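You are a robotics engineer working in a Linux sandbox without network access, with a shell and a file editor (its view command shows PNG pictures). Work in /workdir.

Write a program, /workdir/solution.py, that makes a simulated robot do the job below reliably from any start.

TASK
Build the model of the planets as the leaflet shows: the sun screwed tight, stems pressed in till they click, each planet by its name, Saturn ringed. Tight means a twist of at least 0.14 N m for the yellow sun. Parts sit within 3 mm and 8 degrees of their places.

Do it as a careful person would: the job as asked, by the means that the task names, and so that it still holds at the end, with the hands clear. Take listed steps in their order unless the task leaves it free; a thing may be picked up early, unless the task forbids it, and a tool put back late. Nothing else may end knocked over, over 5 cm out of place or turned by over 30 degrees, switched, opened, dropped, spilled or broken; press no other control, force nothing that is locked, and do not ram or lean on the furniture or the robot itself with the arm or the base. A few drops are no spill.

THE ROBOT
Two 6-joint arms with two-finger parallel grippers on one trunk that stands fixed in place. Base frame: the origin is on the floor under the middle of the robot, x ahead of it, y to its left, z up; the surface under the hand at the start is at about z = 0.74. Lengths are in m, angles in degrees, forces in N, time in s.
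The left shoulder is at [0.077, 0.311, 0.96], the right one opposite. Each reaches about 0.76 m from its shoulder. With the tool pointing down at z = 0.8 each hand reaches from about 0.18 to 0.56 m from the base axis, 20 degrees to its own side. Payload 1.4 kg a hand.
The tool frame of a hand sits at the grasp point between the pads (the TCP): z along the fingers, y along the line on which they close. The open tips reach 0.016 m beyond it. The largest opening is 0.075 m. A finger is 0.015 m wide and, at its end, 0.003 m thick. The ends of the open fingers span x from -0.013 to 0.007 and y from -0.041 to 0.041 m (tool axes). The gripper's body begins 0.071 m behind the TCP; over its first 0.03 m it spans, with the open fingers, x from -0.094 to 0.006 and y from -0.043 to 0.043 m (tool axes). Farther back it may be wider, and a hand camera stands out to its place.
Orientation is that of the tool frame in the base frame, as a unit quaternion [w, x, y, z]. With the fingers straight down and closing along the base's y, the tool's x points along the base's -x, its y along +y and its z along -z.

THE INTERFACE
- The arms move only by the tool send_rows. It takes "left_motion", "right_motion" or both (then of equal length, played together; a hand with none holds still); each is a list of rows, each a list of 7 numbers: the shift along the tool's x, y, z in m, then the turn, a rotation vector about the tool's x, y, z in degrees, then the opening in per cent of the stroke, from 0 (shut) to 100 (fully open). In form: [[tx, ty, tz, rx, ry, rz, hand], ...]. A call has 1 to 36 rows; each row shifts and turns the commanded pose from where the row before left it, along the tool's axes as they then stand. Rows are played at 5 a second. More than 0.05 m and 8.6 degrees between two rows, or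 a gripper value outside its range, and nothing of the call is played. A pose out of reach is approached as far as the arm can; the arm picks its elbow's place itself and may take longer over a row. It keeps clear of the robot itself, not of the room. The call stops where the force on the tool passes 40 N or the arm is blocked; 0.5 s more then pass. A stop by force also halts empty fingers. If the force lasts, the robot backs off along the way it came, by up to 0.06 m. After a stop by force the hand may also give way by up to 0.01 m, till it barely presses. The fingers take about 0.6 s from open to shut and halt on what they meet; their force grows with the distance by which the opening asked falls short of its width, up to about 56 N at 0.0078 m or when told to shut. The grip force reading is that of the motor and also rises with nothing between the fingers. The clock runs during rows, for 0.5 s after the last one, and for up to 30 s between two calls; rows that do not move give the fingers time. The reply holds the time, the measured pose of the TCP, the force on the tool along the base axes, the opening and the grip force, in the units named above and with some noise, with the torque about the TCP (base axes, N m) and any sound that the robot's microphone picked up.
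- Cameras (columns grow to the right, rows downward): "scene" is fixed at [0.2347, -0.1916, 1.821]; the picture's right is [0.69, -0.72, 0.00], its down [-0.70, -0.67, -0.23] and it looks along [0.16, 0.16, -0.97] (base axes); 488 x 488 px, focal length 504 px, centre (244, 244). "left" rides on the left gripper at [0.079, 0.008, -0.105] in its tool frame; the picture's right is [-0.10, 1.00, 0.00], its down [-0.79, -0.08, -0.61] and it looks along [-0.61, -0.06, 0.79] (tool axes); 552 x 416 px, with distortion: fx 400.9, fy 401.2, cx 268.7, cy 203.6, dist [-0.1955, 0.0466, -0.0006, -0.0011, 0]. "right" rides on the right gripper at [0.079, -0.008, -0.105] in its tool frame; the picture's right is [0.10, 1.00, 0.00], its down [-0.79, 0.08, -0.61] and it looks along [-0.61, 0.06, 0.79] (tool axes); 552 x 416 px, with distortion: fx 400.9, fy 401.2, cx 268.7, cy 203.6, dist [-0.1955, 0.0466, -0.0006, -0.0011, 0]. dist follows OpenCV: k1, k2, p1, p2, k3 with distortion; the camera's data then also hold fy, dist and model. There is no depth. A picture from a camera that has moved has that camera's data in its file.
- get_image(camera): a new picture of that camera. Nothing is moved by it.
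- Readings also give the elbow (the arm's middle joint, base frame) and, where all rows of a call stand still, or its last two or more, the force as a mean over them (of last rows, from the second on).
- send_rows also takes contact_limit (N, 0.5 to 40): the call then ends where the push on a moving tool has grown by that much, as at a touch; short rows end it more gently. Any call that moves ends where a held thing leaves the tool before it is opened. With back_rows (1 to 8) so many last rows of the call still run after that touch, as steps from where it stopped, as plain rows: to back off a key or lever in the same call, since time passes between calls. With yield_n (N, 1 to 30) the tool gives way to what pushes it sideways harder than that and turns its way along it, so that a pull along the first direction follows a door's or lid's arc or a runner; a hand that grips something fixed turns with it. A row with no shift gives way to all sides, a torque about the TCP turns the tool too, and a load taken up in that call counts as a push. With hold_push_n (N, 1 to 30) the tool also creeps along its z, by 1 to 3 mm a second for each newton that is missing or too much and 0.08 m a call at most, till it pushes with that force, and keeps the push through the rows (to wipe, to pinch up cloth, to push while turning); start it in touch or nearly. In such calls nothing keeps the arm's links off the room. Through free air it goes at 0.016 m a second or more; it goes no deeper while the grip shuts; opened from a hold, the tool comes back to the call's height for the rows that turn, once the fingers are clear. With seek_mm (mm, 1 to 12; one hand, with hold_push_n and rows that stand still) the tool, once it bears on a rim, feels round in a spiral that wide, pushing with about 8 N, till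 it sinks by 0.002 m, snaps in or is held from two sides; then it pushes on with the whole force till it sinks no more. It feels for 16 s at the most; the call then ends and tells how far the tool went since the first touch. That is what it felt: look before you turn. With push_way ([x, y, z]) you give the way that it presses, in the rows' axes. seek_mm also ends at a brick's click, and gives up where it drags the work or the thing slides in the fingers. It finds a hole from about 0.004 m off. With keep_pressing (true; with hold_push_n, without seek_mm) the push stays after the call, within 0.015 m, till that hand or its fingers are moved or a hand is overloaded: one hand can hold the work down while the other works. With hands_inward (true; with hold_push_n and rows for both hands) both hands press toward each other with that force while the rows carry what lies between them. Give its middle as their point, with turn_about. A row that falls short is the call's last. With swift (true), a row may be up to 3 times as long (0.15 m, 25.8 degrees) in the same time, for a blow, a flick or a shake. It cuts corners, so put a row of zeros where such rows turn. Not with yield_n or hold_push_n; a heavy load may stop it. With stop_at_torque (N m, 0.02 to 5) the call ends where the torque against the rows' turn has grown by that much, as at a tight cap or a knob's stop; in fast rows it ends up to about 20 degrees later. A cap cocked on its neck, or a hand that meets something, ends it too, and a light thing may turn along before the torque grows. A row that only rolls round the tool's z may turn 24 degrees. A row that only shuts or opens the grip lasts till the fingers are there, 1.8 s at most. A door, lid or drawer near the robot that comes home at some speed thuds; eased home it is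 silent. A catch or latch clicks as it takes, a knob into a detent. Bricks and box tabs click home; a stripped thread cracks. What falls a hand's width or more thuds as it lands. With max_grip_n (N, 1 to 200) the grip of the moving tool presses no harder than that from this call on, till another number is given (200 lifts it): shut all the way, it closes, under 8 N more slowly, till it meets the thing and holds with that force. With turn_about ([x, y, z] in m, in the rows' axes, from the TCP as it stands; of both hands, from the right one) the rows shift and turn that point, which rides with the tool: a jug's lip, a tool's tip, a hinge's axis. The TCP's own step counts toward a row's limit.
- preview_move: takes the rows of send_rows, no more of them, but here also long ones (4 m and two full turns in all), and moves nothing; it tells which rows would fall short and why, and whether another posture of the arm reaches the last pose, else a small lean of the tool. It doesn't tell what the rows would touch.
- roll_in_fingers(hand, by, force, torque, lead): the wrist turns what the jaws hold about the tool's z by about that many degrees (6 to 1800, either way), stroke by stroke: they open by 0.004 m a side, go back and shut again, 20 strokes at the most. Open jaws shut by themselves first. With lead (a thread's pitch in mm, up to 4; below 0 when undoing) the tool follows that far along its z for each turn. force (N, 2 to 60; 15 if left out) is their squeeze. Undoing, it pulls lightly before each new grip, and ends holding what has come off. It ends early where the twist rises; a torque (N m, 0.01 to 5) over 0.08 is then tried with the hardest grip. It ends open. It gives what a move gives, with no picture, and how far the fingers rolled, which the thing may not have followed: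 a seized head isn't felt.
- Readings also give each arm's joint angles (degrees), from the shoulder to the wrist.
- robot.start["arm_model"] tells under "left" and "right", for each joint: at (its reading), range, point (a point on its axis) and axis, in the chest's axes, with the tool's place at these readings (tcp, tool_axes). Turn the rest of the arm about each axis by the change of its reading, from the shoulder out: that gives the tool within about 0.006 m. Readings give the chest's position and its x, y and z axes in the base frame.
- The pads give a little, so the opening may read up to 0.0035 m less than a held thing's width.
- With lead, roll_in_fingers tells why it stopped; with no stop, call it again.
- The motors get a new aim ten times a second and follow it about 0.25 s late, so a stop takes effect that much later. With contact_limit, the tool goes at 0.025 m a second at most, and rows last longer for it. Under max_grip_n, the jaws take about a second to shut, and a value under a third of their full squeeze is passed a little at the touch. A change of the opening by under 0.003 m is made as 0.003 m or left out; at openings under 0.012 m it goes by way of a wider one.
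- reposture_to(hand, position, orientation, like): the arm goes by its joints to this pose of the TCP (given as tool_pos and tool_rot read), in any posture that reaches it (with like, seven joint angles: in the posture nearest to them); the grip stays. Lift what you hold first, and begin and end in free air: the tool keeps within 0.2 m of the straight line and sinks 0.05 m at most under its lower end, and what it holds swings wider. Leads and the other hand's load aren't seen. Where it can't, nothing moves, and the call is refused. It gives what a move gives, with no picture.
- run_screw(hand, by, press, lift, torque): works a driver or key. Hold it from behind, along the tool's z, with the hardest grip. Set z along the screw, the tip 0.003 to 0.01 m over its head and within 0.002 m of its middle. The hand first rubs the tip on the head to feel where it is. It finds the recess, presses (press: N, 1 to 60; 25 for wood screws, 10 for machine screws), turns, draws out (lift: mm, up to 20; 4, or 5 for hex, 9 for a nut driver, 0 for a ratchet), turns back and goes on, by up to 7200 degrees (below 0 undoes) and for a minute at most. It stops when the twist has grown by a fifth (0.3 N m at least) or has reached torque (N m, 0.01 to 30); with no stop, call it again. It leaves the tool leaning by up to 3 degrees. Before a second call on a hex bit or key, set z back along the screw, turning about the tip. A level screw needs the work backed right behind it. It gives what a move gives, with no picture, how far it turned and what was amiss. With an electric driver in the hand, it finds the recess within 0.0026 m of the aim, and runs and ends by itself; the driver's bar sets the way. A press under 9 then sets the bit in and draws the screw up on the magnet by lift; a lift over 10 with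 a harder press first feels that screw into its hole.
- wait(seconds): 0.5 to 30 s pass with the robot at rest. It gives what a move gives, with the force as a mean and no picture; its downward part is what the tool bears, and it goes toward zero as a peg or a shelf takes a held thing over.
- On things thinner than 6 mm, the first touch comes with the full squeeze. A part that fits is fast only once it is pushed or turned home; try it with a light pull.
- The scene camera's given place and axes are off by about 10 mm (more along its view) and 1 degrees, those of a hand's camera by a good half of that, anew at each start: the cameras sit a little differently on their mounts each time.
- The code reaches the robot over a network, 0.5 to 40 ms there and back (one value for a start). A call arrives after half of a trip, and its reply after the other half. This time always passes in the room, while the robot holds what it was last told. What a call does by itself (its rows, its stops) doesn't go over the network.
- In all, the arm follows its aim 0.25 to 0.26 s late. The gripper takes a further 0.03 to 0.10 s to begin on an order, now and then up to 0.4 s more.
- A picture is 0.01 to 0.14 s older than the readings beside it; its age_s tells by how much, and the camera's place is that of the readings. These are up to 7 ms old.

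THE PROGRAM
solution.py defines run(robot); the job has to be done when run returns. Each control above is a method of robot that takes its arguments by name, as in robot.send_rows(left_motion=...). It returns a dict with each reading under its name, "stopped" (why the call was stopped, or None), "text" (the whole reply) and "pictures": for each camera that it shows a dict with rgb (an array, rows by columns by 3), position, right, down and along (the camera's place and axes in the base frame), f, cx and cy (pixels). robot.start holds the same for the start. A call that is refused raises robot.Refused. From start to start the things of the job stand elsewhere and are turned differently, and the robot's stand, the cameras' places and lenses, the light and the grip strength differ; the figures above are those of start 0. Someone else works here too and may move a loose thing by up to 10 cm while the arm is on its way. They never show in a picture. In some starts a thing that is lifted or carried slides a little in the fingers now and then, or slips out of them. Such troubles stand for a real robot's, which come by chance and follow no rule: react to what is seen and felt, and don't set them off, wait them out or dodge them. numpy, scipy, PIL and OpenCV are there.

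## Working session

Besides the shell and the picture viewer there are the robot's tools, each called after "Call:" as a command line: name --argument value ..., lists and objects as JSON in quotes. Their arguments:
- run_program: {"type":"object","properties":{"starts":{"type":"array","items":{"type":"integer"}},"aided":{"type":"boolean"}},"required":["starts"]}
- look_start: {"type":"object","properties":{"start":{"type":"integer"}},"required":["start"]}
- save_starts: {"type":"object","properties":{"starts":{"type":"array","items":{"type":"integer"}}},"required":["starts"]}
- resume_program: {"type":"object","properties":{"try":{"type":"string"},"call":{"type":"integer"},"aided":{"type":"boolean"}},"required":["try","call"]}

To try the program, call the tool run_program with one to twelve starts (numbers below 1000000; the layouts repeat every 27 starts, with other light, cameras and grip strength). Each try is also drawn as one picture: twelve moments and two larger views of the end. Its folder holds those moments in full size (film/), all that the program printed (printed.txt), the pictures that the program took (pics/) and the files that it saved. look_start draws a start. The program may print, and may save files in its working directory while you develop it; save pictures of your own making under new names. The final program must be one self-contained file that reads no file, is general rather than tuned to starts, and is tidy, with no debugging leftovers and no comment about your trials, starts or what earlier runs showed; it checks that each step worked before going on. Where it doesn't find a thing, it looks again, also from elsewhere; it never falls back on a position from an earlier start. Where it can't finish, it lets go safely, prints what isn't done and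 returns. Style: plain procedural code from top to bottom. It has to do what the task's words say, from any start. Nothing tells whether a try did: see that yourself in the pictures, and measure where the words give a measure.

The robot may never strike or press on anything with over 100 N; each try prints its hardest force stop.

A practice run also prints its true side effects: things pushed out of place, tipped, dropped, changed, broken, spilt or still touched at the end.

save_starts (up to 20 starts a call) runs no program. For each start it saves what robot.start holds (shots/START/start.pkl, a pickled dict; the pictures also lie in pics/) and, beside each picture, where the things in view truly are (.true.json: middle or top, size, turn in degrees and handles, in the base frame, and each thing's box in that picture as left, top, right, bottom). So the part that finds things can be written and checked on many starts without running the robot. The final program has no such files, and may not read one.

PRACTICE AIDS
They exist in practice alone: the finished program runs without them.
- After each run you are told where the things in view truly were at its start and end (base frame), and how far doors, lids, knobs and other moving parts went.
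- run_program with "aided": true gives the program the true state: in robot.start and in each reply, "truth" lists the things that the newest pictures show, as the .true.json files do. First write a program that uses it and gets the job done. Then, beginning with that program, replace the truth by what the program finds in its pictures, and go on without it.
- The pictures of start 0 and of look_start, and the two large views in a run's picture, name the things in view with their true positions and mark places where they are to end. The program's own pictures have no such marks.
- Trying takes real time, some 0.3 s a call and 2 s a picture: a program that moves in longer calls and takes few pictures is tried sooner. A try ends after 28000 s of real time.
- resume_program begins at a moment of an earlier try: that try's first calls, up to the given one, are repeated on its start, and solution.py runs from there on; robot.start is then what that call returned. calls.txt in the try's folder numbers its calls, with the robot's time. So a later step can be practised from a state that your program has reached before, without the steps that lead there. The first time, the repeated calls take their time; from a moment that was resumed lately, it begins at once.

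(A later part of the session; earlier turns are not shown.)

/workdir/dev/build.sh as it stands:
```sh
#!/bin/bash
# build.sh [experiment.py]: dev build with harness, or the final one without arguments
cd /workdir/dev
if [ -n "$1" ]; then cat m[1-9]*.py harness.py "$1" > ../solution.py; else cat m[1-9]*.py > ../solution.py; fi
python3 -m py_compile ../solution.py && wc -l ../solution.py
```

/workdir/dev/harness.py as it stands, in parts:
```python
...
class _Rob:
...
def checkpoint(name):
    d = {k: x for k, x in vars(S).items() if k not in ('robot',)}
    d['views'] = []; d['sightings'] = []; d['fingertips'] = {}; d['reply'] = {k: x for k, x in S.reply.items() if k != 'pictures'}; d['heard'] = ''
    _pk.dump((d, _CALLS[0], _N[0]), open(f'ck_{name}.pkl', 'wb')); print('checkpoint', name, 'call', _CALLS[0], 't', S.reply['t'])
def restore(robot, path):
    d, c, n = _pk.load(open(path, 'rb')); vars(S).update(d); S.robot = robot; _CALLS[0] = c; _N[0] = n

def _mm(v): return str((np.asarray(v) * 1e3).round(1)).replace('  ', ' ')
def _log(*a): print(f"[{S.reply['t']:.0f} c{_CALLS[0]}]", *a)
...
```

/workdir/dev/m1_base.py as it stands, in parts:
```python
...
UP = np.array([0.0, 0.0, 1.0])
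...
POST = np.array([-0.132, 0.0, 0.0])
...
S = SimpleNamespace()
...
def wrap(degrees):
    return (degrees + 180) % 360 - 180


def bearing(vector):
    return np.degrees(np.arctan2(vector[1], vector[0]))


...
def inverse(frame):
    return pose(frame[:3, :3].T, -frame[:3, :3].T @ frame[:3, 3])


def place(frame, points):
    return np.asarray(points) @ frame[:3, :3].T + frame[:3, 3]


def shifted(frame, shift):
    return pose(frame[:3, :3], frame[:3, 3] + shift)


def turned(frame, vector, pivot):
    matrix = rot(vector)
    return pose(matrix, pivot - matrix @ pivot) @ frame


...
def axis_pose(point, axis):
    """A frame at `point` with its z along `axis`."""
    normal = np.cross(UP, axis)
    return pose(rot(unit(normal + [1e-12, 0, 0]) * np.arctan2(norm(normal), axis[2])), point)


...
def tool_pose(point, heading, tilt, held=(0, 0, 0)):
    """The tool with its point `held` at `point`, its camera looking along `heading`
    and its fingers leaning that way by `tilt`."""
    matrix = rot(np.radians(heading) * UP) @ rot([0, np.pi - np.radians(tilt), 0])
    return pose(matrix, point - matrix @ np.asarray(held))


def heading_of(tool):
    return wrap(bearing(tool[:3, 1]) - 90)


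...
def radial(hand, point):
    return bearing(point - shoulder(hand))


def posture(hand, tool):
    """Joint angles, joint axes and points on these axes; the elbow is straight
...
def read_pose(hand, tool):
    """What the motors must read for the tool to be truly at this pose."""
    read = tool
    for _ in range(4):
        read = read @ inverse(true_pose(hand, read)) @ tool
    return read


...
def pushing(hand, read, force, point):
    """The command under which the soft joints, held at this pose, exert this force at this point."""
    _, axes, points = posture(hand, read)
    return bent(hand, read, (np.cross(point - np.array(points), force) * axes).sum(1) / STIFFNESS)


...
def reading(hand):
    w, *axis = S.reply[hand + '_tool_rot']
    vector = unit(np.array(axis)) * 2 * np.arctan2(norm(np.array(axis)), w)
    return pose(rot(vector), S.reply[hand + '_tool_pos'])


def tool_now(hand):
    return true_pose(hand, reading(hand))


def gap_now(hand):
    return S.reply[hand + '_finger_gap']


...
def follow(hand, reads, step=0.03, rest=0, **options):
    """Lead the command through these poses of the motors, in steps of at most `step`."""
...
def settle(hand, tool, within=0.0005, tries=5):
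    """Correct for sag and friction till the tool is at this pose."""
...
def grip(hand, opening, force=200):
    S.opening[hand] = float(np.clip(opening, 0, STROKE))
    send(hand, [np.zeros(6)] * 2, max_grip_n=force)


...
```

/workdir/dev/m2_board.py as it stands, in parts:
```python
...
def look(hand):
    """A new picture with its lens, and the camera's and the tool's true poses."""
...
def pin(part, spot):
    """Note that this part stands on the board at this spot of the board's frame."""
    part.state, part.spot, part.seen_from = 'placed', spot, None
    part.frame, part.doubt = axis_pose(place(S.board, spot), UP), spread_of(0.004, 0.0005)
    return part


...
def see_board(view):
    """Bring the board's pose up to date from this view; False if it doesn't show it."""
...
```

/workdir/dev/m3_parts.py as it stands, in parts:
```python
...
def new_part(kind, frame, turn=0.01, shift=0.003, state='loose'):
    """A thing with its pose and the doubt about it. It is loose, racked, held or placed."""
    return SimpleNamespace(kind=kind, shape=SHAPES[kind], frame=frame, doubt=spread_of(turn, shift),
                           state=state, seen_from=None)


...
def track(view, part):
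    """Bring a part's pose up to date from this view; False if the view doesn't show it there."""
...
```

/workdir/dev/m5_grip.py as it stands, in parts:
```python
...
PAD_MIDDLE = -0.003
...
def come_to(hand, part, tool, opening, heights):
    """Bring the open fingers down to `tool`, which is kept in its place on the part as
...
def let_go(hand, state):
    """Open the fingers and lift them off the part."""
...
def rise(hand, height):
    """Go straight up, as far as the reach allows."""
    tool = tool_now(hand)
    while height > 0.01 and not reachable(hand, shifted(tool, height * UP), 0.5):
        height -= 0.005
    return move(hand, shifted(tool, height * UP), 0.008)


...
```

```bash
cd /workdir/dev
cat > x6.py <<'E'
def sunstate(hand,tag):
    v=look(hand); see_board(v); s=new_part('sun',axis_pose(place(S.board,POST+0.06*UP),UP),0.01,0.003); track(v,s)
    _log(tag,'sun in board',_mm(place(inverse(S.board),s.frame[:3,3])-POST),'board',_mm(S.board[:3,3]),round(bearing(S.board[:3,0]),1),'head',round(heading_of(tool_now(hand))),'tool',_mm(tool_now(hand)[:3,3]-s.frame[:3,3]))
def run(robot):
    restore(_Rob(robot),'/workdir/runs/016_start3/ck_sunon.pkl')
    hand='left'; post=S.placed['post']
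    sun=let_go(hand,'placed'); pin(sun,POST+0.062*UP); rise(hand,0.05); sunstate(hand,'free')
    c=sun.frame[:3,3]; tool=tool_pose(c,radial(hand,c)+45,0,[0,0,0.004])
    come_to(hand,sun,tool,0.07,(0.05,0.02)); sunstate(hand,'at'); checkpoint('sunat')
    for k in range(4):
        S.reply=S.robot.roll_in_fingers(hand=hand,by=360,force=10,torque=0.2,lead=1.5)
        print([l for l in S.reply['text'].split('\n') if not l.startswith(('right','chest'))], [k for k in S.reply if not k.startswith(('left','right','chest'))])
        sunstate(hand,'rolled')
E
cat xlib.py x6.py > /tmp/x.py; ./build.sh /tmp/x.py
```

```text
1728 ../solution.py
```

Call:
resume_program --try "016_start3" --call 223

```text
start 3: the program ran to its end; ended at 493 s after 23 calls; force stops 0; side effects: sm sun is still touched; picture: runs/017_start3/film.png
truly, at the start (base frame, m): planet board middle [0.515, 0.083, 0.77], turned -84.0 degrees; grey planet middle [0.513, -0.276, 0.754], turned -89.0 degrees; cream planet middle [0.447, -0.197, 0.757], turned -89.0 degrees; blue planet middle [0.581, -0.274, 0.757], turned -89.0 degrees; red planet middle [0.512, -0.196, 0.755], turned -89.0 degrees; orange planet middle [0.652, -0.193, 0.766], turned -89.0 degrees; planet ring middle [0.632, 0.41, 0.755], turned -90.0 degrees; beige planet middle [0.653, -0.273, 0.762], turned -89.0 degrees; teal planet middle [0.448, -0.277, 0.76], turned -89.0 degrees; purple planet middle [0.58, -0.194, 0.759], turned -89.0 degrees; short silver stem middle [0.391, 0.317, 0.749], turned 156.0 degrees; long gold stem middle [0.435, 0.4, 0.786], turned -90.0 degrees; short silver stem middle [0.48, 0.33, 0.771], turned -90.0 degrees; long gold stem middle [0.48, 0.4, 0.786], turned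 -90.0 degrees; short silver stem middle [0.525, 0.33, 0.771], turned -90.0 degrees; long gold stem middle [0.525, 0.4, 0.786], turned -90.0 degrees
truly, at the end (base frame, m): planet board middle [0.401, 0.041, 0.77], turned -47.0 degrees; grey planet middle [0.513, -0.276, 0.754], turned -89.0 degrees; cream planet middle [0.447, -0.197, 0.757], turned -89.0 degrees; blue planet middle [0.581, -0.274, 0.757], turned -89.0 degrees; red planet middle [0.512, -0.196, 0.755], turned -89.0 degrees; orange planet middle [0.652, -0.193, 0.766], turned -89.0 degrees; planet ring middle [0.632, 0.41, 0.755], turned -90.0 degrees; beige planet middle [0.653, -0.273, 0.762], turned -89.0 degrees; teal planet middle [0.448, -0.277, 0.76], turned -89.0 degrees; purple planet middle [0.58, -0.194, 0.759], turned -89.0 degrees; short silver stem middle [0.39, 0.317, 0.749], turned 175.0 degrees; long gold stem middle [0.435, 0.4, 0.786], turned -90.0 degrees; short silver stem middle [0.48, 0.33, 0.771], turned -90.0 degrees; long gold stem middle [0.48, 0.4, 0.786], turned -90.0 degrees; short silver stem middle [0.525, 0.33, 0.771], turned -90.0 degrees; long gold stem middle [0.525, 0.4, 0.786], turned -90.0 degrees
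, 'strokes: 5'] ['stopped', 'text', 't', 'fingers rolled', 'strokes', 'pictures']
[388 c240] v73 sun/loose ok q0.92 s1.00 at[309.9 132.4 822.1] d[ 0.6 -0. -1.5] lean0.0 intool[ 1.1 -0.2 -0.4]
[388 c240] rolled sun in board [ 0.1 0.7 61.5] board [398.2 34.4 760.7] -47.7 head -151 tool [-0.8 -0.7 -0.4]
['t: 441.1', 'left_tool_pos: [0.3025, 0.141, 0.7978]', 'left_tool_rot: [-0.01, 0.982, 0.19, -0.016]', 'left_ft_force: [1.6, 0.7, 0.4]', 'left_ft_torque: [-0.08, 0.11, 0.02]', 'left_finger_gap: 0.0494', 'left_gripper_force: 10.7', 'left_joint angles: [40.6, 16.2, 0.0, 131.2, 34.6, 89.3, -117.6]', 'left_elbow: [0.131, 0.2389, 1.2131]', 'fingers rolled: 3.0', 'strokes: 3', 'stopped: the arm has no room for the strokes'] ['stopped', 'text', 't', 'fingers rolled', 'strokes', 'pictures']
[441 c242] v74 sun/loose ok q0.96 s0.98 at[309.9 131.3 822.5] d[ 0.9 -0.2 -2. ] lean0.0 intool[ 7.2 -0.2 -22.3]
[441 c242] rolled sun in board [ 0.1 0.9 61.9] board [398.  32.9 760.9] -47.8 head -161 tool [ -6.6 -2.8 -22.3]
['t: 490.6', 'left_tool_pos: [0.2786, 0.1368, 0.7793]', 'left_tool_rot: [-0.02, 0.984, 0.169, -0.05]', 'left_ft_force: [-0.1, 0.3, 0.7]', 'left_mean force: [-1.12, 0.67, 0.46]', 'left_ft_torque: [0.0, 0.07, -0.02]', 'left_finger_gap: 0.0', 'left_gripper_force: 4.4', 'left_joint angles: [42.9, 18.6, 0.0, 133.1, 33.5, 86.7, -117.8]', 'left_elbow: [0.1359, 0.229, 1.2097]', 'fingers rolled: 1.0', 'strokes: 1', 'stopped: the grip shut on nothing'] ['stopped', 'text', 't', 'fingers rolled', 'strokes', 'pictures']
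[491 c244] v75 sun/loose ok q0.98 s1.00 at[313.9 133.7 822.3] d[ 1.2 -0.3 -2.2] lean0.0 intool[ 33.1  0.3 -43.6]
[491 c244] rolled sun in board [ 0.3 1.3 62.1] board [401.6 35.3 760.4] -47.9 head -164 tool [-34.7 -9.1 -41.4]
['t: 492.8', 'left_tool_pos: [0.2786, 0.1368, 0.7793]', 'left_tool_rot: [-0.02, 0.984, 0.169, -0.05]', 'left_ft_force: [-1.0, 0.1, 0.6]', 'left_mean force: [-0.98, 0.46, 0.38]', 'left_ft_torque: [-0.07, 0.08, 0.0]', 'left_finger_gap: 0.0', 'left_gripper_force: 4.1', 'left_joint angles: [42.9, 18.6, 0.0, 133.1, 33.5, 86.7, -117.8]', 'left_elbow: [0.1359, 0.229, 1.2097]', 'fingers rolled: 0.0', 'strokes: 0', 'stopped: the jaws are shut, and hold nothing'] ['stopped', 'text', 't', 'fingers rolled', 'strokes', 'pictures']
[493 c246] v76 sun/loose ok q0.98 s1.00 at[313.9 133.7 822.3] d[ 0.8 -0.3 -2. ] lean0.0 intool[ 33.1  0.3 -43.6]
[493 c246] rolled sun in board [ 0.2 0.9 62. ] board [401.8 35.3 760.4] -47.9 head -164 tool [-34.7 -9.1 -41.4]
```

```bash
cd /workdir; d=$(ls -d runs/* | tail -1); echo $d; grep -v ' v[0-9]* ' $d/printed.txt | cut -c1-700 | head -14
```

```text
runs/017_start3
[309 c225] l {'max_grip_n': 200} stop: None F [0.2, 0.8, 1.8] gap 0.0685 tool [306.1 131.6 825.4] tilt24.9 cmd-read [-0.3 1.6 2. ] []
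[311 c227] free sun in board [-0.9 -0.1 62.4] board [400.5 32.1 761.2] -47.7 head -34 tool [-4.9 1.5 44.5]
[316 c229] travel l [311.5 129.9 876.8] head11 tilt0 room31
[321 c238] at sun in board [-0.4 -0.3 62.2] board [400.5 33.4 760.4] -47.7 head 11 tool [0.3 0.4 4.4]
checkpoint sunat call 238 t 321.2
['t: 387.9', 'left_tool_pos: [0.3081, 0.1442, 0.8195]', 'left_tool_rot: [-0.001, 0.96, 0.28, -0.015]', 'left_ft_force: [1.2, -0.8, 0.0]', 'left_mean force: [0.79, -0.72, -0.47]', 'left_ft_torque: [-0.04, -0.07, 0.07]', 'left_finger_gap: 0.0749', 'left_gripper_force: 0.0', 'left_joint angles: [39.5, 13.7, 0.0, 128.1, 39.2, 88.6, -108.0]', 'left_elbow: [0.1239, 0.247, 1.2159]', 'fingers rolled: 153.0', 'strokes: 5'] ['stopped', 'text', 't', 'fingers rolled', 'strokes', 'pictures']
[388 c240] rolled sun in board [ 0.1 0.7 61.5] board [398.2 34.4 760.7] -47.7 head -151 tool [-0.8 -0.7 -0.4]
['t: 441.1', 'left_tool_pos: [0.3025, 0.141, 0.7978]', 'left_tool_rot: [-0.01, 0.982, 0.19, -0.016]', 'left_ft_force: [1.6, 0.7, 0.4]', 'left_ft_torque: [-0.08, 0.11, 0.02]', 'left_finger_gap: 0.0494', 'left_gripper_force: 10.7', 'left_joint angles: [40.6, 16.2, 0.0, 131.2, 34.6, 89.3, -117.6]', 'left_elbow: [0.131, 0.2389, 1.2131]', 'fingers rolled: 3.0', 'strokes: 3', 'stopped: the arm has no room for the strokes'] ['stopped', 'text', 't', 'fingers rolled', 'strokes', 'pictures']
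[441 c242] rolled sun in board [ 0.1 0.9 61.9] board [398.  32.9 760.9] -47.8 head -161 tool [ -6.6 -2.8 -22.3]
['t: 490.6', 'left_tool_pos: [0.2786, 0.1368, 0.7793]', 'left_tool_rot: [-0.02, 0.984, 0.169, -0.05]', 'left_ft_force: [-0.1, 0.3, 0.7]', 'left_mean force: [-1.12, 0.67, 0.46]', 'left_ft_torque: [0.0, 0.07, -0.02]', 'left_finger_gap: 0.0', 'left_gripper_force: 4.4', 'left_joint angles: [42.9, 18.6, 0.0, 133.1, 33.5, 86.7, -117.8]', 'left_elbow: [0.1359, 0.229, 1.2097]', 'fingers rolled: 1.0', 'strokes: 1', 'stopped: the grip shut on nothing'] ['stopped', 'text', 't', 'fingers rolled', 'strokes', 'pictures']
[491 c244] rolled sun in board [ 0.3 1.3 62.1] board [401.6 35.3 760.4] -47.9 head -164 tool [-34.7 -9.1 -41.4]
['t: 492.8', 'left_tool_pos: [0.2786, 0.1368, 0.7793]', 'left_tool_rot: [-0.02, 0.984, 0.169, -0.05]', 'left_ft_force: [-1.0, 0.1, 0.6]', 'left_mean force: [-0.98, 0.46, 0.38]', 'left_ft_torque: [-0.07, 0.08, 0.0]', 'left_finger_gap: 0.0', 'left_gripper_force: 4.1', 'left_joint angles: [42.9, 18.6, 0.0, 133.1, 33.5, 86.7, -117.8]', 'left_elbow: [0.1359, 0.229, 1.2097]', 'fingers rolled: 0.0', 'strokes: 0', 'stopped: the jaws are shut, and hold nothing'] ['stopped', 'text', 't', 'fingers rolled', 'strokes', 'pictures']
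[493 c246] rolled sun in board [ 0.2 0.9 62. ] board [401.8 35.3 760.4] -47.9 head -164 tool [-34.7 -9.1 -41.4]
```

```bash
cd /workdir/dev
cat > x6.py <<'E'
def sunstate(hand,tag):
    v=look(hand); see_board(v); s=new_part('sun',axis_pose(place(S.board,POST+0.059*UP),UP),0.01,0.003); track(v,s)
    _log(tag,'sun in board',_mm(place(inverse(S.board),s.frame[:3,3])-POST),'board',_mm(S.board[:3,3]),round(bearing(S.board[:3,0]),1),'head',round(heading_of(tool_now(hand))),'tool',_mm(tool_now(hand)[:3,3]-s.frame[:3,3]))
    return s
def run(robot):
    restore(_Rob(robot),'/workdir/runs/017_start3/ck_sunat.pkl')
    hand='left'; post=S.placed['post']; c=place(S.board,POST+0.062*UP); r0=radial(hand,c)
    def at(roll): return tool_pose(c,r0+roll,0,[PAD_MIDDLE,0,0.004])
    roll=45
    for k in range(7):
        follow(hand,[read_pose(hand,at(r)) for r in np.linspace(roll,90,1+int((90-roll)/6.5))],rest=1); settle(hand,at(90),0.001,3)
        s=sunstate(hand,f'stroke{k}'); c=place(S.board,POST+(s.frame[2,3]-S.board[2,3])*UP); settle(hand,at(90),0.001,2)
        checkpoint(f's{k}')
        grip(hand,0,6); bias=S.command[hand][:3,3]-read_pose(hand,at(90))[:3,3]; T=[]
        for seg in range(6):
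            follow(hand,[shifted(read_pose(hand,at(90-30*seg-r)),bias-0.002*UP) for r in (6,12,18,24,30)])
            R=S.reply; T.append((R[hand+'_ft_torque'][2],R[hand+'_ft_force'][2],round(float(posture(hand,S.command[hand])[0][5]-posture(hand,reading(hand))[0][5]),1)))
            x=[l for l in R['text'].split('\n') if not l.startswith(('left','right','chest','t:'))]
            if x: _log(x)
        _log('T',T,'grip',S.reply[hand+'_gripper_force'],gap_now(hand)); roll=-90
        grip(hand,0.072)
    sunstate(hand,'end'); checkpoint('end')
E
cat xlib.py x6.py > /tmp/x.py; ./build.sh /tmp/x.py
```

```text
1737 ../solution.py
```

Call:
resume_program --try "017_start3" --call 238

```text
start 3: the program ran to its end; ended at 472 s after 95 calls; force stops 0; side effects: none; picture: runs/018_start3/film.png
truly, at the start (base frame, m): planet board middle [0.515, 0.083, 0.77], turned -84.0 degrees; grey planet middle [0.513, -0.276, 0.754], turned -89.0 degrees; cream planet middle [0.447, -0.197, 0.757], turned -89.0 degrees; blue planet middle [0.581, -0.274, 0.757], turned -89.0 degrees; red planet middle [0.512, -0.196, 0.755], turned -89.0 degrees; orange planet middle [0.652, -0.193, 0.766], turned -89.0 degrees; planet ring middle [0.632, 0.41, 0.755], turned -90.0 degrees; beige planet middle [0.653, -0.273, 0.762], turned -89.0 degrees; teal planet middle [0.448, -0.277, 0.76], turned -89.0 degrees; purple planet middle [0.58, -0.194, 0.759], turned -89.0 degrees; short silver stem middle [0.391, 0.317, 0.749], turned 156.0 degrees; long gold stem middle [0.435, 0.4, 0.786], turned -90.0 degrees; short silver stem middle [0.48, 0.33, 0.771], turned -90.0 degrees; long gold stem middle [0.48, 0.4, 0.786], turned -90.0 degrees; short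 silver stem middle [0.525, 0.33, 0.771], turned -90.0 degrees; long gold stem middle [0.525, 0.4, 0.786], turned -90.0 degrees
truly, at the end (base frame, m): planet board middle [0.399, 0.04, 0.77], turned -46.0 degrees; grey planet middle [0.513, -0.276, 0.754], turned -89.0 degrees; cream planet middle [0.447, -0.197, 0.757], turned -89.0 degrees; blue planet middle [0.581, -0.274, 0.757], turned -89.0 degrees; red planet middle [0.512, -0.196, 0.755], turned -89.0 degrees; orange planet middle [0.652, -0.193, 0.766], turned -89.0 degrees; planet ring middle [0.632, 0.41, 0.755], turned -90.0 degrees; beige planet middle [0.653, -0.273, 0.762], turned -89.0 degrees; teal planet middle [0.448, -0.277, 0.76], turned -89.0 degrees; purple planet middle [0.58, -0.194, 0.759], turned -89.0 degrees; short silver stem middle [0.39, 0.317, 0.749], turned 175.0 degrees; long gold stem middle [0.435, 0.4, 0.786], turned -90.0 degrees; short silver stem middle [0.48, 0.33, 0.771], turned -90.0 degrees; long gold stem middle [0.48, 0.4, 0.786], turned -90.0 degrees; short silver stem middle [0.525, 0.33, 0.771], turned -90.0 degrees; long gold stem middle [0.525, 0.4, 0.786], turned -90.0 degrees
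d [2. 1.5 3.8] []
[406 c292] T [(0.08, 0.1, -1.2), (0.08, -0.4, -1.3), (0.12, 1.2, -1.4), (0.11, 1.2, -1.5), (0.07, 1.9, -1.6), (0.07, 1.8, -1.7)] grip 8.0 0.0522
[407 c293] l {'max_grip_n': 200} stop: None F [0.8, -0.5, -0.1] gap 0.0722 tool [312.4 132.6 823.7] tilt0.4 cmd-read [2.2 3.4 3.3] []
[414 c297] v77 sun/loose ok q1.00 s1.00 at[311.3 131.3 820.4] d[-0.1 -0.1 -0.4] lean0.0 intool[-3. -0.  4.7]
[414 c297] stroke4 sun in board [ 0.1 0.1 59.4] board [399.6 33.7 760.5] -47.8 head 56 tool [-1.7 -2.5 4.7]
checkpoint s4 call 297 t 414.3
[417 c298] l {'max_grip_n': 6} stop: None F [1.5, -0.2, 0.1] gap 0.0521 tool [309.8 129.4 825.6] tilt0.2 cmd-read [4.9 2.1 5.1] []
[426 c304] T [(0.05, 0.4, -2.1), (0.04, 0.8, -2.0), (0.03, 0.3, -1.8), (0.07, 0.1, -2.1), (0.07, 1.1, -1.8), (0.11, 0.3, -1.9)] grip 6.7 0.0522
[428 c305] l {'max_grip_n': 200} stop: None F [1.7, -2.6, -0.3] gap 0.0722 tool [313.3 133. 825.3] tilt1.1 cmd-read [4.8 3.5 3.2] []
[435 c309] v78 sun/loose ok q1.00 s1.00 at[311.7 132.1 819.6] d[-0.1 -0.1 0.2] lean0.0 intool[-3.1 -0.6 5.3]
[435 c309] stroke5 sun in board [ 0.1 0.1 58.8] board [400.2 34.4 760.5] -47.8 head 56 tool [-2.3 -2.3 5.3]
checkpoint s5 call 311 t 436.8
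[440 c312] l {'max_grip_n': 6} stop: None F [0.6, -0.8, 0.3] gap 0.0525 tool [310.7 130.2 824.5] tilt0.0 cmd-read [4.2 2. 3.3] []
[449 c318] T [(0.06, -0.7, -1.9), (0.07, 0.5, -1.8), (0.09, 0.4, -1.8), (0.09, 1.6, -2.1), (0.01, 1.2, -2.3), (0.09, 1.0, -2.4)] grip 6.2 0.0524
[450 c319] l {'max_grip_n': 200} stop: None F [1.1, -1.3, 1.4] gap 0.0722 tool [315.5 132.1 823.4] tilt0.6 cmd-read [2.8 5.1 2.3] []
[459 c324] v79 sun/loose ok q0.98 s1.00 at[311.9 131.9 819.5] d[-0. -0.1 0.7] lean0.0 intool[-2.5 -0.5 4.7]
[459 c324] stroke6 sun in board [ 0.1 0. 58.3] board [400.5 34.3 760.7] -47.8 head 56 tool [-1.8 -1.8 4.7]
checkpoint s6 call 324 t 458.7
[462 c325] l {'max_grip_n': 6} stop: None F [0.5, -1.3, 1.1] gap 0.0525 tool [310.5 129.9 824.7] tilt0.1 cmd-read [4. 4.2 4.7] []
[471 c331] T [(0.1, 0.9, -2.1), (0.04, 0.2, -2.4), (0.02, 1.6, -2.4), (0.06, 1.6, -2.3), (0.1, 0.7, -2.4), (0.04, 2.1, -2.4)] grip 6.3 0.0524
[472 c332] l {'max_grip_n': 200} stop: None F [0.6, -0.6, 1.9] gap 0.0724 tool [312.9 133.5 824.7] tilt0.9 cmd-read [5. 5.6 2.5] []
[472 c333] v80 sun/loose ok q0.98 s1.00 at[310.9 132. 819.6] d[-0. -0.  0.8] lean0.0 intool[-2.2 -0.9 5.1]
[472 c333] end sun in board [-0. -0. 58.2] board [399.6 34.2 761.5] -47.8 head -122 tool [2. 1.5 5.1]
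checkpoint end call 333 t 471.9
```

```bash
cd /workdir; d=$(ls -d runs/* | tail -1); echo $d; grep -v ' v[0-9]* \|max_grip' $d/printed.txt | cut -c1-300
```

```text
runs/018_start3
[327 c243] stroke0 sun in board [ 0.1 0.1 61.1] board [400.2 34.5 760.4] -47.7 head 56 tool [-0.1 -4.2 5.5]
checkpoint s0 call 244 t 327.6
[339 c251] T [(0.08, 1.1, -0.9), (0.11, 0.1, -0.7), (0.15, 0.0, -0.9), (0.05, 1.5, -0.9), (0.04, 0.2, -1.0), (0.07, 0.2, -1.0)] grip 4.8 0.0529
[347 c255] stroke1 sun in board [ 0.1 0.1 60.7] board [400.3 34.4 760.9] -47.7 head 56 tool [-2.3 -2.3 5.1]
checkpoint s1 call 255 t 347.2
[359 c262] T [(0.07, 0.1, -1.3), (0.08, -0.5, -1.1), (0.09, 1.1, -0.9), (0.07, 2.1, -1.0), (0.07, 0.8, -1.3), (0.08, 1.1, -1.2)] grip 6.9 0.0529
[369 c268] stroke2 sun in board [ 0.1 0.1 60.2] board [400.3 34.7 760.8] -47.7 head 56 tool [-0.7 -3.3 6.3]
checkpoint s2 call 270 t 370.5
[383 c277] T [(0.05, 0.0, -1.3), (0.11, 0.7, -1.3), (0.07, 0.6, -1.6), (0.06, 0.3, -1.6), (0.09, 1.6, -1.6), (0.06, 1.4, -1.3)] grip 6.0 0.0526
[392 c283] stroke3 sun in board [ 0.1 0.2 59.6] board [399.9 34. 760.7] -47.7 head 56 tool [-1. -1.6 5.5]
checkpoint s3 call 285 t 394.0
[406 c292] T [(0.08, 0.1, -1.2), (0.08, -0.4, -1.3), (0.12, 1.2, -1.4), (0.11, 1.2, -1.5), (0.07, 1.9, -1.6), (0.07, 1.8, -1.7)] grip 8.0 0.0522
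[414 c297] stroke4 sun in board [ 0.1 0.1 59.4] board [399.6 33.7 760.5] -47.8 head 56 tool [-1.7 -2.5 4.7]
checkpoint s4 call 297 t 414.3
[426 c304] T [(0.05, 0.4, -2.1), (0.04, 0.8, -2.0), (0.03, 0.3, -1.8), (0.07, 0.1, -2.1), (0.07, 1.1, -1.8), (0.11, 0.3, -1.9)] grip 6.7 0.0522
[435 c309] stroke5 sun in board [ 0.1 0.1 58.8] board [400.2 34.4 760.5] -47.8 head 56 tool [-2.3 -2.3 5.3]
checkpoint s5 call 311 t 436.8
[449 c318] T [(0.06, -0.7, -1.9), (0.07, 0.5, -1.8), (0.09, 0.4, -1.8), (0.09, 1.6, -2.1), (0.01, 1.2, -2.3), (0.09, 1.0, -2.4)] grip 6.2 0.0524
[459 c324] stroke6 sun in board [ 0.1 0. 58.3] board [400.5 34.3 760.7] -47.8 head 56 tool [-1.8 -1.8 4.7]
checkpoint s6 call 324 t 458.7
[471 c331] T [(0.1, 0.9, -2.1), (0.04, 0.2, -2.4), (0.02, 1.6, -2.4), (0.06, 1.6, -2.3), (0.1, 0.7, -2.4), (0.04, 2.1, -2.4)] grip 6.3 0.0524
[472 c333] end sun in board [-0. -0. 58.2] board [399.6 34.2 761.5] -47.8 head -122 tool [2. 1.5 5.1]
checkpoint end call 333 t 471.9
```

```bash
cd /workdir/dev
cat > x6.py <<'E'
def sunstate(hand,tag):
    v=look(hand); see_board(v); s=new_part('sun',axis_pose(place(S.board,POST+0.057*UP),UP),0.01,0.003); track(v,s)
    _log(tag,'sun in board',_mm(place(inverse(S.board),s.frame[:3,3])-POST),'board',_mm(S.board[:3,3]),round(bearing(S.board[:3,0]),1),'head',round(heading_of(tool_now(hand))),'tool',_mm(tool_now(hand)[:3,3]-s.frame[:3,3]))
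    return s
def run(robot):
    restore(_Rob(robot),'/workdir/runs/018_start3/ck_end.pkl')
    hand='left'; post=S.placed['post']; c=place(S.board,POST+0.058*UP); r0=radial(hand,c)
    def at(roll): return tool_pose(c,r0+roll,0,[PAD_MIDDLE,0,0.004])
    roll=-90
    for k in range(8):
        follow(hand,[read_pose(hand,at(r)) for r in np.linspace(roll,105,1+int((105-roll)/6.5))],rest=1); settle(hand,at(105),0.001,3)
        s=sunstate(hand,f'stroke{k}'); c=place(S.board,POST+(s.frame[2,3]-S.board[2,3])*UP)
        checkpoint(f's{k}')
        grip(hand,0,6); offs=inverse(reading(hand))@S.command[hand]; bias=S.command[hand][:3,3]-read_pose(hand,at(105))[:3,3]; T=[]
        n=7 if s.frame[2,3]-S.board[2,3]>0.0562 else 21
        for seg in range(n):
            follow(hand,[shifted(read_pose(hand,at(105-210/n*(seg+r))),bias-0.002*UP) for r in np.linspace(0,1,6)[1:]][::1 if n==7 else 2])
            R=S.reply; T.append(f"{R[hand+'_ft_torque'][2]:.2f}/{posture(hand,S.command[hand])[0][5]-posture(hand,reading(hand))[0][5]:.1f}")
            x=[l for l in R['text'].split('\n') if not l.startswith(('left','right','chest','t:'))]
            if x: _log(x)
        _log('T',' '.join(T),'grip',S.reply[hand+'_gripper_force'],gap_now(hand)); roll=-105
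        last=S.reply[hand+'_ft_torque'][2]
        grip(hand,0.072)
        if last>0.17: break
    sunstate(hand,'end'); checkpoint('end')
E
cat xlib.py x6.py > /tmp/x.py; ./build.sh /tmp/x.py
```

```text
1740 ../solution.py
```

Call:
resume_program --try "018_start3" --call 333

```text
start 3: the program ran to its end; ended at 666 s after 108 calls; force stops 0; side effects: none; picture: runs/019_start3/film.png
truly, at the start (base frame, m): planet board middle [0.515, 0.083, 0.77], turned -84.0 degrees; grey planet middle [0.513, -0.276, 0.754], turned -89.0 degrees; cream planet middle [0.447, -0.197, 0.757], turned -89.0 degrees; blue planet middle [0.581, -0.274, 0.757], turned -89.0 degrees; red planet middle [0.512, -0.196, 0.755], turned -89.0 degrees; orange planet middle [0.652, -0.193, 0.766], turned -89.0 degrees; planet ring middle [0.632, 0.41, 0.755], turned -90.0 degrees; beige planet middle [0.653, -0.273, 0.762], turned -89.0 degrees; teal planet middle [0.448, -0.277, 0.76], turned -89.0 degrees; purple planet middle [0.58, -0.194, 0.759], turned -89.0 degrees; short silver stem middle [0.391, 0.317, 0.749], turned 156.0 degrees; long gold stem middle [0.435, 0.4, 0.786], turned -90.0 degrees; short silver stem middle [0.48, 0.33, 0.771], turned -90.0 degrees; long gold stem middle [0.48, 0.4, 0.786], turned -90.0 degrees; short silver stem middle [0.525, 0.33, 0.771], turned -90.0 degrees; long gold stem middle [0.525, 0.4, 0.786], turned -90.0 degrees
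truly, at the end (base frame, m): planet board middle [0.399, 0.041, 0.77], turned -47.0 degrees; grey planet middle [0.513, -0.276, 0.754], turned -89.0 degrees; cream planet middle [0.447, -0.197, 0.757], turned -89.0 degrees; blue planet middle [0.581, -0.274, 0.757], turned -89.0 degrees; red planet middle [0.512, -0.196, 0.755], turned -89.0 degrees; orange planet middle [0.652, -0.193, 0.766], turned -89.0 degrees; planet ring middle [0.632, 0.41, 0.755], turned -90.0 degrees; beige planet middle [0.653, -0.273, 0.762], turned -89.0 degrees; teal planet middle [0.448, -0.277, 0.76], turned -89.0 degrees; purple planet middle [0.58, -0.194, 0.759], turned -89.0 degrees; short silver stem middle [0.39, 0.317, 0.749], turned 175.0 degrees; long gold stem middle [0.435, 0.4, 0.786], turned -90.0 degrees; short silver stem middle [0.48, 0.33, 0.771], turned -90.0 degrees; long gold stem middle [0.48, 0.4, 0.786], turned -90.0 degrees; short silver stem middle [0.525, 0.33, 0.771], turned -90.0 degrees; long gold stem middle [0.525, 0.4, 0.786], turned -90.0 degrees
l [ 0.7 -2.8 4.6]
checkpoint s4 call 390 t 574.8
[578 c391] l {'max_grip_n': 6} stop: None F [-0.4, -0.5, -0.8] gap 0.0528 tool [311.2 130.1 822. ] tilt0.0 cmd-read [3.1 9.5 5.4] []
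[589 c398] T 0.06/-2.9 0.08/-3.0 0.25/-3.5 0.23/-3.5 0.26/-3.8 0.29/-3.4 0.05/-2.8 grip 5.8 0.0524
[590 c399] l {'max_grip_n': 200} stop: None F [0.4, -0.1, -0.8] gap 0.0722 tool [316.8 137.2 820.4] tilt-0.3 cmd-read [0.9 7.3 5. ] []
[600 c404] v86 sun/loose ok q1.00 s0.25 at[312. 131.6 817.7] d[ 1.  0.5 -0.1] lean0.0 intool[-1.6 -0.  5.1]
[600 c404] stroke5 sun in board [ 0.1 -1.1 57.1] board [401.  34.4 760.2] -47.9 head 71 tool [-0.5 -1.5 5.1]
checkpoint s5 call 404 t 599.8
[603 c405] l {'max_grip_n': 6} stop: None F [-1.3, 0.2, -0.2] gap 0.0525 tool [311.2 130.2 822.9] tilt-0.0 cmd-read [3.7 9.4 3. ] []
[616 c412] T 0.08/-2.8 0.20/-3.0 0.12/-3.2 0.19/-2.5 0.18/-3.4 0.21/-3.5 0.07/-2.8 grip 2.3 0.0524
[617 c413] l {'max_grip_n': 200} stop: None F [1.5, -0.9, -1.3] gap 0.0724 tool [315.2 135.7 818.4] tilt0.2 cmd-read [3. 8.7 5.5] []
[626 c418] v87 sun/loose ok q1.00 s0.33 at[312.6 133. 817. ] d[0.5 0.4 0.7] lean0.0 intool[-3.1 -1.2 4.3]
[626 c418] stroke6 sun in board [-0.1 -0.6 56.3] board [401.  35.3 760.2] -48.1 head 71 tool [-2.1 -2.5 4.3]
checkpoint s6 call 418 t 626.3
[629 c419] l {'max_grip_n': 6} stop: None F [-0.4, -0.4, 1.1] gap 0.0526 tool [311.2 130.3 822.9] tilt0.0 cmd-read [ 3.3 11.8 4.7] []
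[640 c426] T 0.13/-3.2 0.24/-3.9 0.14/-3.1 0.09/-2.8 0.23/-3.4 0.17/-3.1 0.08/-2.7 grip 2.3 0.0525
[642 c427] l {'max_grip_n': 200} stop: None F [1.4, 0.8, -2.2] gap 0.0715 tool [315.7 136.8 820. ] tilt0.4 cmd-read [ 2.2 10.1 5.5] []
[650 c431] v88 sun/loose ok q1.00 s0.25 at[311.8 132.7 817.6] d[0.9 0.4 0. ] lean0.0 intool[-2.3 0.9 4.3]
[650 c431] stroke7 sun in board [ 0.1 -0.9 57. ] board [399.9 34.7 760.2] -48.4 head 72 tool [ 0.1 -2.4 4.3]
checkpoint s7 call 431 t 650.4
[653 c432] l {'max_grip_n': 6} stop: None F [-0.2, 0.5, 0.0] gap 0.0526 tool [311.2 130.7 822.2] tilt-0.2 cmd-read [ 2.2 11.3 4.7] []
[665 c439] T 0.10/-2.7 0.28/-3.8 0.22/-3.6 0.14/-2.9 0.19/-3.0 0.19/-3.9 0.15/-2.8 grip 2.9 0.0524
[666 c440] l {'max_grip_n': 200} stop: None F [1.6, 0.0, -0.4] gap 0.0724 tool [314.2 135.6 820.4] tilt0.3 cmd-read [ 2.5 11.3 4.6] []
[666 c441] v89 sun/loose ok q0.92 s0.25 at[311.8 133.6 818.1] d[ 0.6 0. -0.1] lean0.0 intool[-3.1 -0.1 2.3]
[666 c441] end sun in board [ 0.  0.6 57.1] board [399.  34.4 761.2] -48.4 head -138 tool [2.4 2. 2.3]
checkpoint end call 441 t 666.2
```

```bash
cd /workdir; d=$(ls -d runs/* | tail -1); echo $d; grep -v ' v[0-9]* \|max_grip' $d/printed.txt | cut -c1-300; ls $d | grep -v pkl
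```

```text
runs/019_start3
[481 c338] stroke0 sun in board [ 0. -0.4 58. ] board [400.5 34.4 759.9] -47.8 head 71 tool [-0.9 -1.1 5.5]
checkpoint s0 call 338 t 481.0
[494 c346] T 0.08/-2.3 0.10/-2.6 0.04/-2.3 0.09/-2.6 0.09/-2.5 0.08/-2.4 0.05/-2.2 grip 7.6 0.0528
[504 c351] stroke1 sun in board [-0. -0.4 57.4] board [400.9 34.8 760.2] -47.8 head 71 tool [-0.8 -3.5 5. ]
checkpoint s1 call 351 t 504.0
[518 c359] T 0.05/-2.7 0.12/-2.4 0.07/-2.4 0.07/-2.5 0.08/-2.3 0.06/-2.5 0.07/-2.6 grip 6.8 0.0526
[527 c364] stroke2 sun in board [ 0. -0.7 57.6] board [401.1 35.2 760. ] -47.8 head 71 tool [-1.1 -2.1 4.8]
checkpoint s2 call 364 t 527.4
[541 c372] T 0.08/-2.6 0.11/-2.5 0.03/-2.7 0.08/-2.3 0.05/-2.8 0.06/-2.6 0.07/-2.9 grip 6.5 0.0522
[551 c377] stroke3 sun in board [-0. -0.3 56. ] board [401.6 34.8 760.9] -47.7 head 71 tool [-1.4 -1.7 5.2]
checkpoint s3 call 377 t 551.0
[564 c385] T 0.10/-2.6 0.11/-2.7 0.10/-2.6 0.07/-2.8 0.11/-2.8 0.09/-2.8 0.07/-2.9 grip 6.6 0.0525
[575 c390] stroke4 sun in board [ 0. -0.8 56.7] board [400.9 35.2 760.2] -47.8 head 71 tool [ 0.7 -2.8 4.6]
checkpoint s4 call 390 t 574.8
[589 c398] T 0.06/-2.9 0.08/-3.0 0.25/-3.5 0.23/-3.5 0.26/-3.8 0.29/-3.4 0.05/-2.8 grip 5.8 0.0524
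[600 c404] stroke5 sun in board [ 0.1 -1.1 57.1] board [401.  34.4 760.2] -47.9 head 71 tool [-0.5 -1.5 5.1]
checkpoint s5 call 404 t 599.8
[616 c412] T 0.08/-2.8 0.20/-3.0 0.12/-3.2 0.19/-2.5 0.18/-3.4 0.21/-3.5 0.07/-2.8 grip 2.3 0.0524
[626 c418] stroke6 sun in board [-0.1 -0.6 56.3] board [401.  35.3 760.2] -48.1 head 71 tool [-2.1 -2.5 4.3]
checkpoint s6 call 418 t 626.3
[640 c426] T 0.13/-3.2 0.24/-3.9 0.14/-3.1 0.09/-2.8 0.23/-3.4 0.17/-3.1 0.08/-2.7 grip 2.3 0.0525
[650 c431] stroke7 sun in board [ 0.1 -0.9 57. ] board [399.9 34.7 760.2] -48.4 head 72 tool [ 0.1 -2.4 4.3]
checkpoint s7 call 431 t 650.4
[665 c439] T 0.10/-2.7 0.28/-3.8 0.22/-3.6 0.14/-2.9 0.19/-3.0 0.19/-3.9 0.15/-2.8 grip 2.9 0.0524
[666 c441] end sun in board [ 0.  0.6 57.1] board [399.  34.4 761.2] -48.4 head -138 tool [2.4 2. 2.3]
checkpoint end call 441 t 666.2
calls.txt
film
film.png
pics
printed.txt
solution.py
```

```bash
cd /workdir/dev; cat > x7.py <<'E'
def run(robot):
    restore(_Rob(robot),'/workdir/runs/019_start3/ck_end.pkl')
    hand='left'; c=place(S.board,POST+0.0557*UP); r0=radial(hand,c)
    def at(roll): return tool_pose(c,r0+roll,0,[PAD_MIDDLE,0,0.004])
    follow(hand,[read_pose(hand,at(r)) for r in np.linspace(-105,0,18)],rest=1); settle(hand,at(0),0.0007,4)
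    S.parts=[p for p in S.parts if p.kind!='sun']
    grip(hand,0,30); base=S.command[hand]; pivot=reading(hand)[:3,3]; ax=read_pose(hand,at(0))[:3,2]; h0=heading_of(reading(hand))
    def go(a):
        follow(hand,[turned(base,np.radians(a)*ax,base[:3,3])]); R=S.reply
        x=[l for l in R['text'].split('\n') if not l.startswith(('left','right','chest','t:'))]
        return f"{a}:{wrap(h0-heading_of(reading(hand))):.1f}/{R[hand+'_ft_torque'][2]:.2f}"+(str(x) if x else '')
    _log('back',' '.join(go(-a) for a in list(np.arange(0,8,1))+list(range(8,45,4))))
    _log('fwd',' '.join(go(a) for a in range(-40,10,4)))
    _log('fwd',' '.join(go(a) for a in range(10,80,2)))
    v=look(hand); see_board(v); _log(S.board[:3,3],bearing(S.board[:3,0]),S.reply[hand+'_gripper_force'])
    grip(hand,0.072)
E
cat xlib.py x7.py > /tmp/x.py; ./build.sh /tmp/x.py
```

```text
1731 ../solution.py
```

Call:
resume_program --try "019_start3" --call 441

```text
start 3: the program ran to its end; ended at 725 s after 74 calls; force stops 0; side effects: none; picture: runs/020_start3/film.png
truly, at the start (base frame, m): planet board middle [0.515, 0.083, 0.77], turned -84.0 degrees; grey planet middle [0.513, -0.276, 0.754], turned -89.0 degrees; cream planet middle [0.447, -0.197, 0.757], turned -89.0 degrees; blue planet middle [0.581, -0.274, 0.757], turned -89.0 degrees; red planet middle [0.512, -0.196, 0.755], turned -89.0 degrees; orange planet middle [0.652, -0.193, 0.766], turned -89.0 degrees; planet ring middle [0.632, 0.41, 0.755], turned -90.0 degrees; beige planet middle [0.653, -0.273, 0.762], turned -89.0 degrees; teal planet middle [0.448, -0.277, 0.76], turned -89.0 degrees; purple planet middle [0.58, -0.194, 0.759], turned -89.0 degrees; short silver stem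 middle [0.391, 0.317, 0.749], turned 156.0 degrees; long gold stem middle [0.435, 0.4, 0.786], turned -90.0 degrees; short silver stem middle [0.48, 0.33, 0.771], turned -90.0 degrees; long gold stem middle [0.48, 0.4, 0.786], turned -90.0 degrees; short silver stem middle [0.525, 0.33, 0.771], turned -90.0 degrees; long gold stem middle [0.525, 0.4, 0.786], turned -90.0 degrees
truly, at the end (base frame, m): planet board middle [0.387, 0.029, 0.77], turned -57.0 degrees; grey planet middle [0.514, -0.279, 0.754], turned -88.0 degrees; cream planet middle [0.446, -0.201, 0.757], turned -88.0 degrees; blue planet middle [0.582, -0.276, 0.757], turned -88.0 degrees; red planet middle [0.511, -0.199, 0.755], turned -88.0 degrees; orange planet middle [0.651, -0.194, 0.766], turned -88.0 degrees; planet ring middle [0.632, 0.41, 0.755], turned -90.0 degrees; beige planet middle [0.654, -0.274, 0.762], turned -88.0 degrees; teal planet middle [0.449, -0.281, 0.76], turned -88.0 degrees; purple planet middle [0.579, -0.196, 0.759], turned -88.0 degrees; short silver stem middle [0.39, 0.317, 0.749], turned 175.0 degrees; long gold stem middle [0.435, 0.4, 0.786], turned -90.0 degrees; short silver stem middle [0.48, 0.33, 0.771], turned -90.0 degrees; long gold stem middle [0.48, 0.4, 0.786], turned -90.0 degrees; short silver stem middle [0.525, 0.33, 0.771], turned -90.0 degrees; long gold stem middle [0.525, 0.4, 0.786], turned -90.0 degrees
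[676 c447] l {'max_grip_n': 30} stop: None F [-1.3, 0.4, -0.5] gap 0.0524 tool [309.4 135.1 821.9] tilt0.2 cmd-read [ 3.4 12.  5.7] []
[689 c465] back 0:0.0/-0.03 -1:-0.3/-0.09 -2:-0.3/-0.22 -3:-1.1/-0.31 -4:-2.0/-0.29 -5:-3.0/-0.28 -6:-3.7/-0.28 -7:-4.6/-0.30 -8:-5.7/-0.28 -12:-9.8/-0.23 -16:-14.3/-0.23 -20:-18.4/-0.18 -24:-22.9/-0.11 -28:-26.9/-0.09 -32:-31.2/-0.09 -36:-35.4/-0.09 -40:-39.3/-0.05 -44:-43.3/-0.05
[698 c478] fwd -40:-40.9/0.04 -36:-36.9/0.05 -32:-32.7/0.01 -28:-29.0/0.02 -24:-24.9/0.10 -20:-21.4/0.18 -16:-17.6/0.19 -12:-13.7/0.21 -8:-9.9/0.22 -4:-6.0/0.24 0:-2.4/0.32 4:0.8/0.56 8:3.2/0.71
[724 c513] fwd 10:5.1/0.66 12:7.4/0.60 14:10.7/0.40 16:13.0/0.45 18:14.4/0.50 20:15.4/0.64 22:16.4/0.78 24:18.5/0.81 26:19.4/1.12 28:21.8/0.83 30:24.1/0.81 32:25.8/0.92 34:28.5/0.70 36:29.8/0.88 38:31.6/1.02 40:34.1/0.91 42:36.4/0.80 44:39.3/0.72 46:41.7/0.53 48:43.7/0.52 50:45.2/0.75 52:46.6/0.74 54:47.9/0.91 56:49.6/0.95 58:51.1/0.99 60:54.3/0.85 62:56.6/0.90 64:57.9/0.85 66:60.7/0.85 68:63.5/0.63 70:66.2/0.52 72:67.8/0.57 74:69.2/0.63 76:70.7/0.82 78:72.1/0.75
[724 c514] [0.3836 0.0214 0.7611] -58.96503896122003 29.2
[725 c515] l {'max_grip_n': 200} stop: None F [0.5, 0.9, -1.3] gap 0.0718 tool [310.2 134.9 823.8] tilt0.4 cmd-read [2.3 9.8 5. ] []
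```

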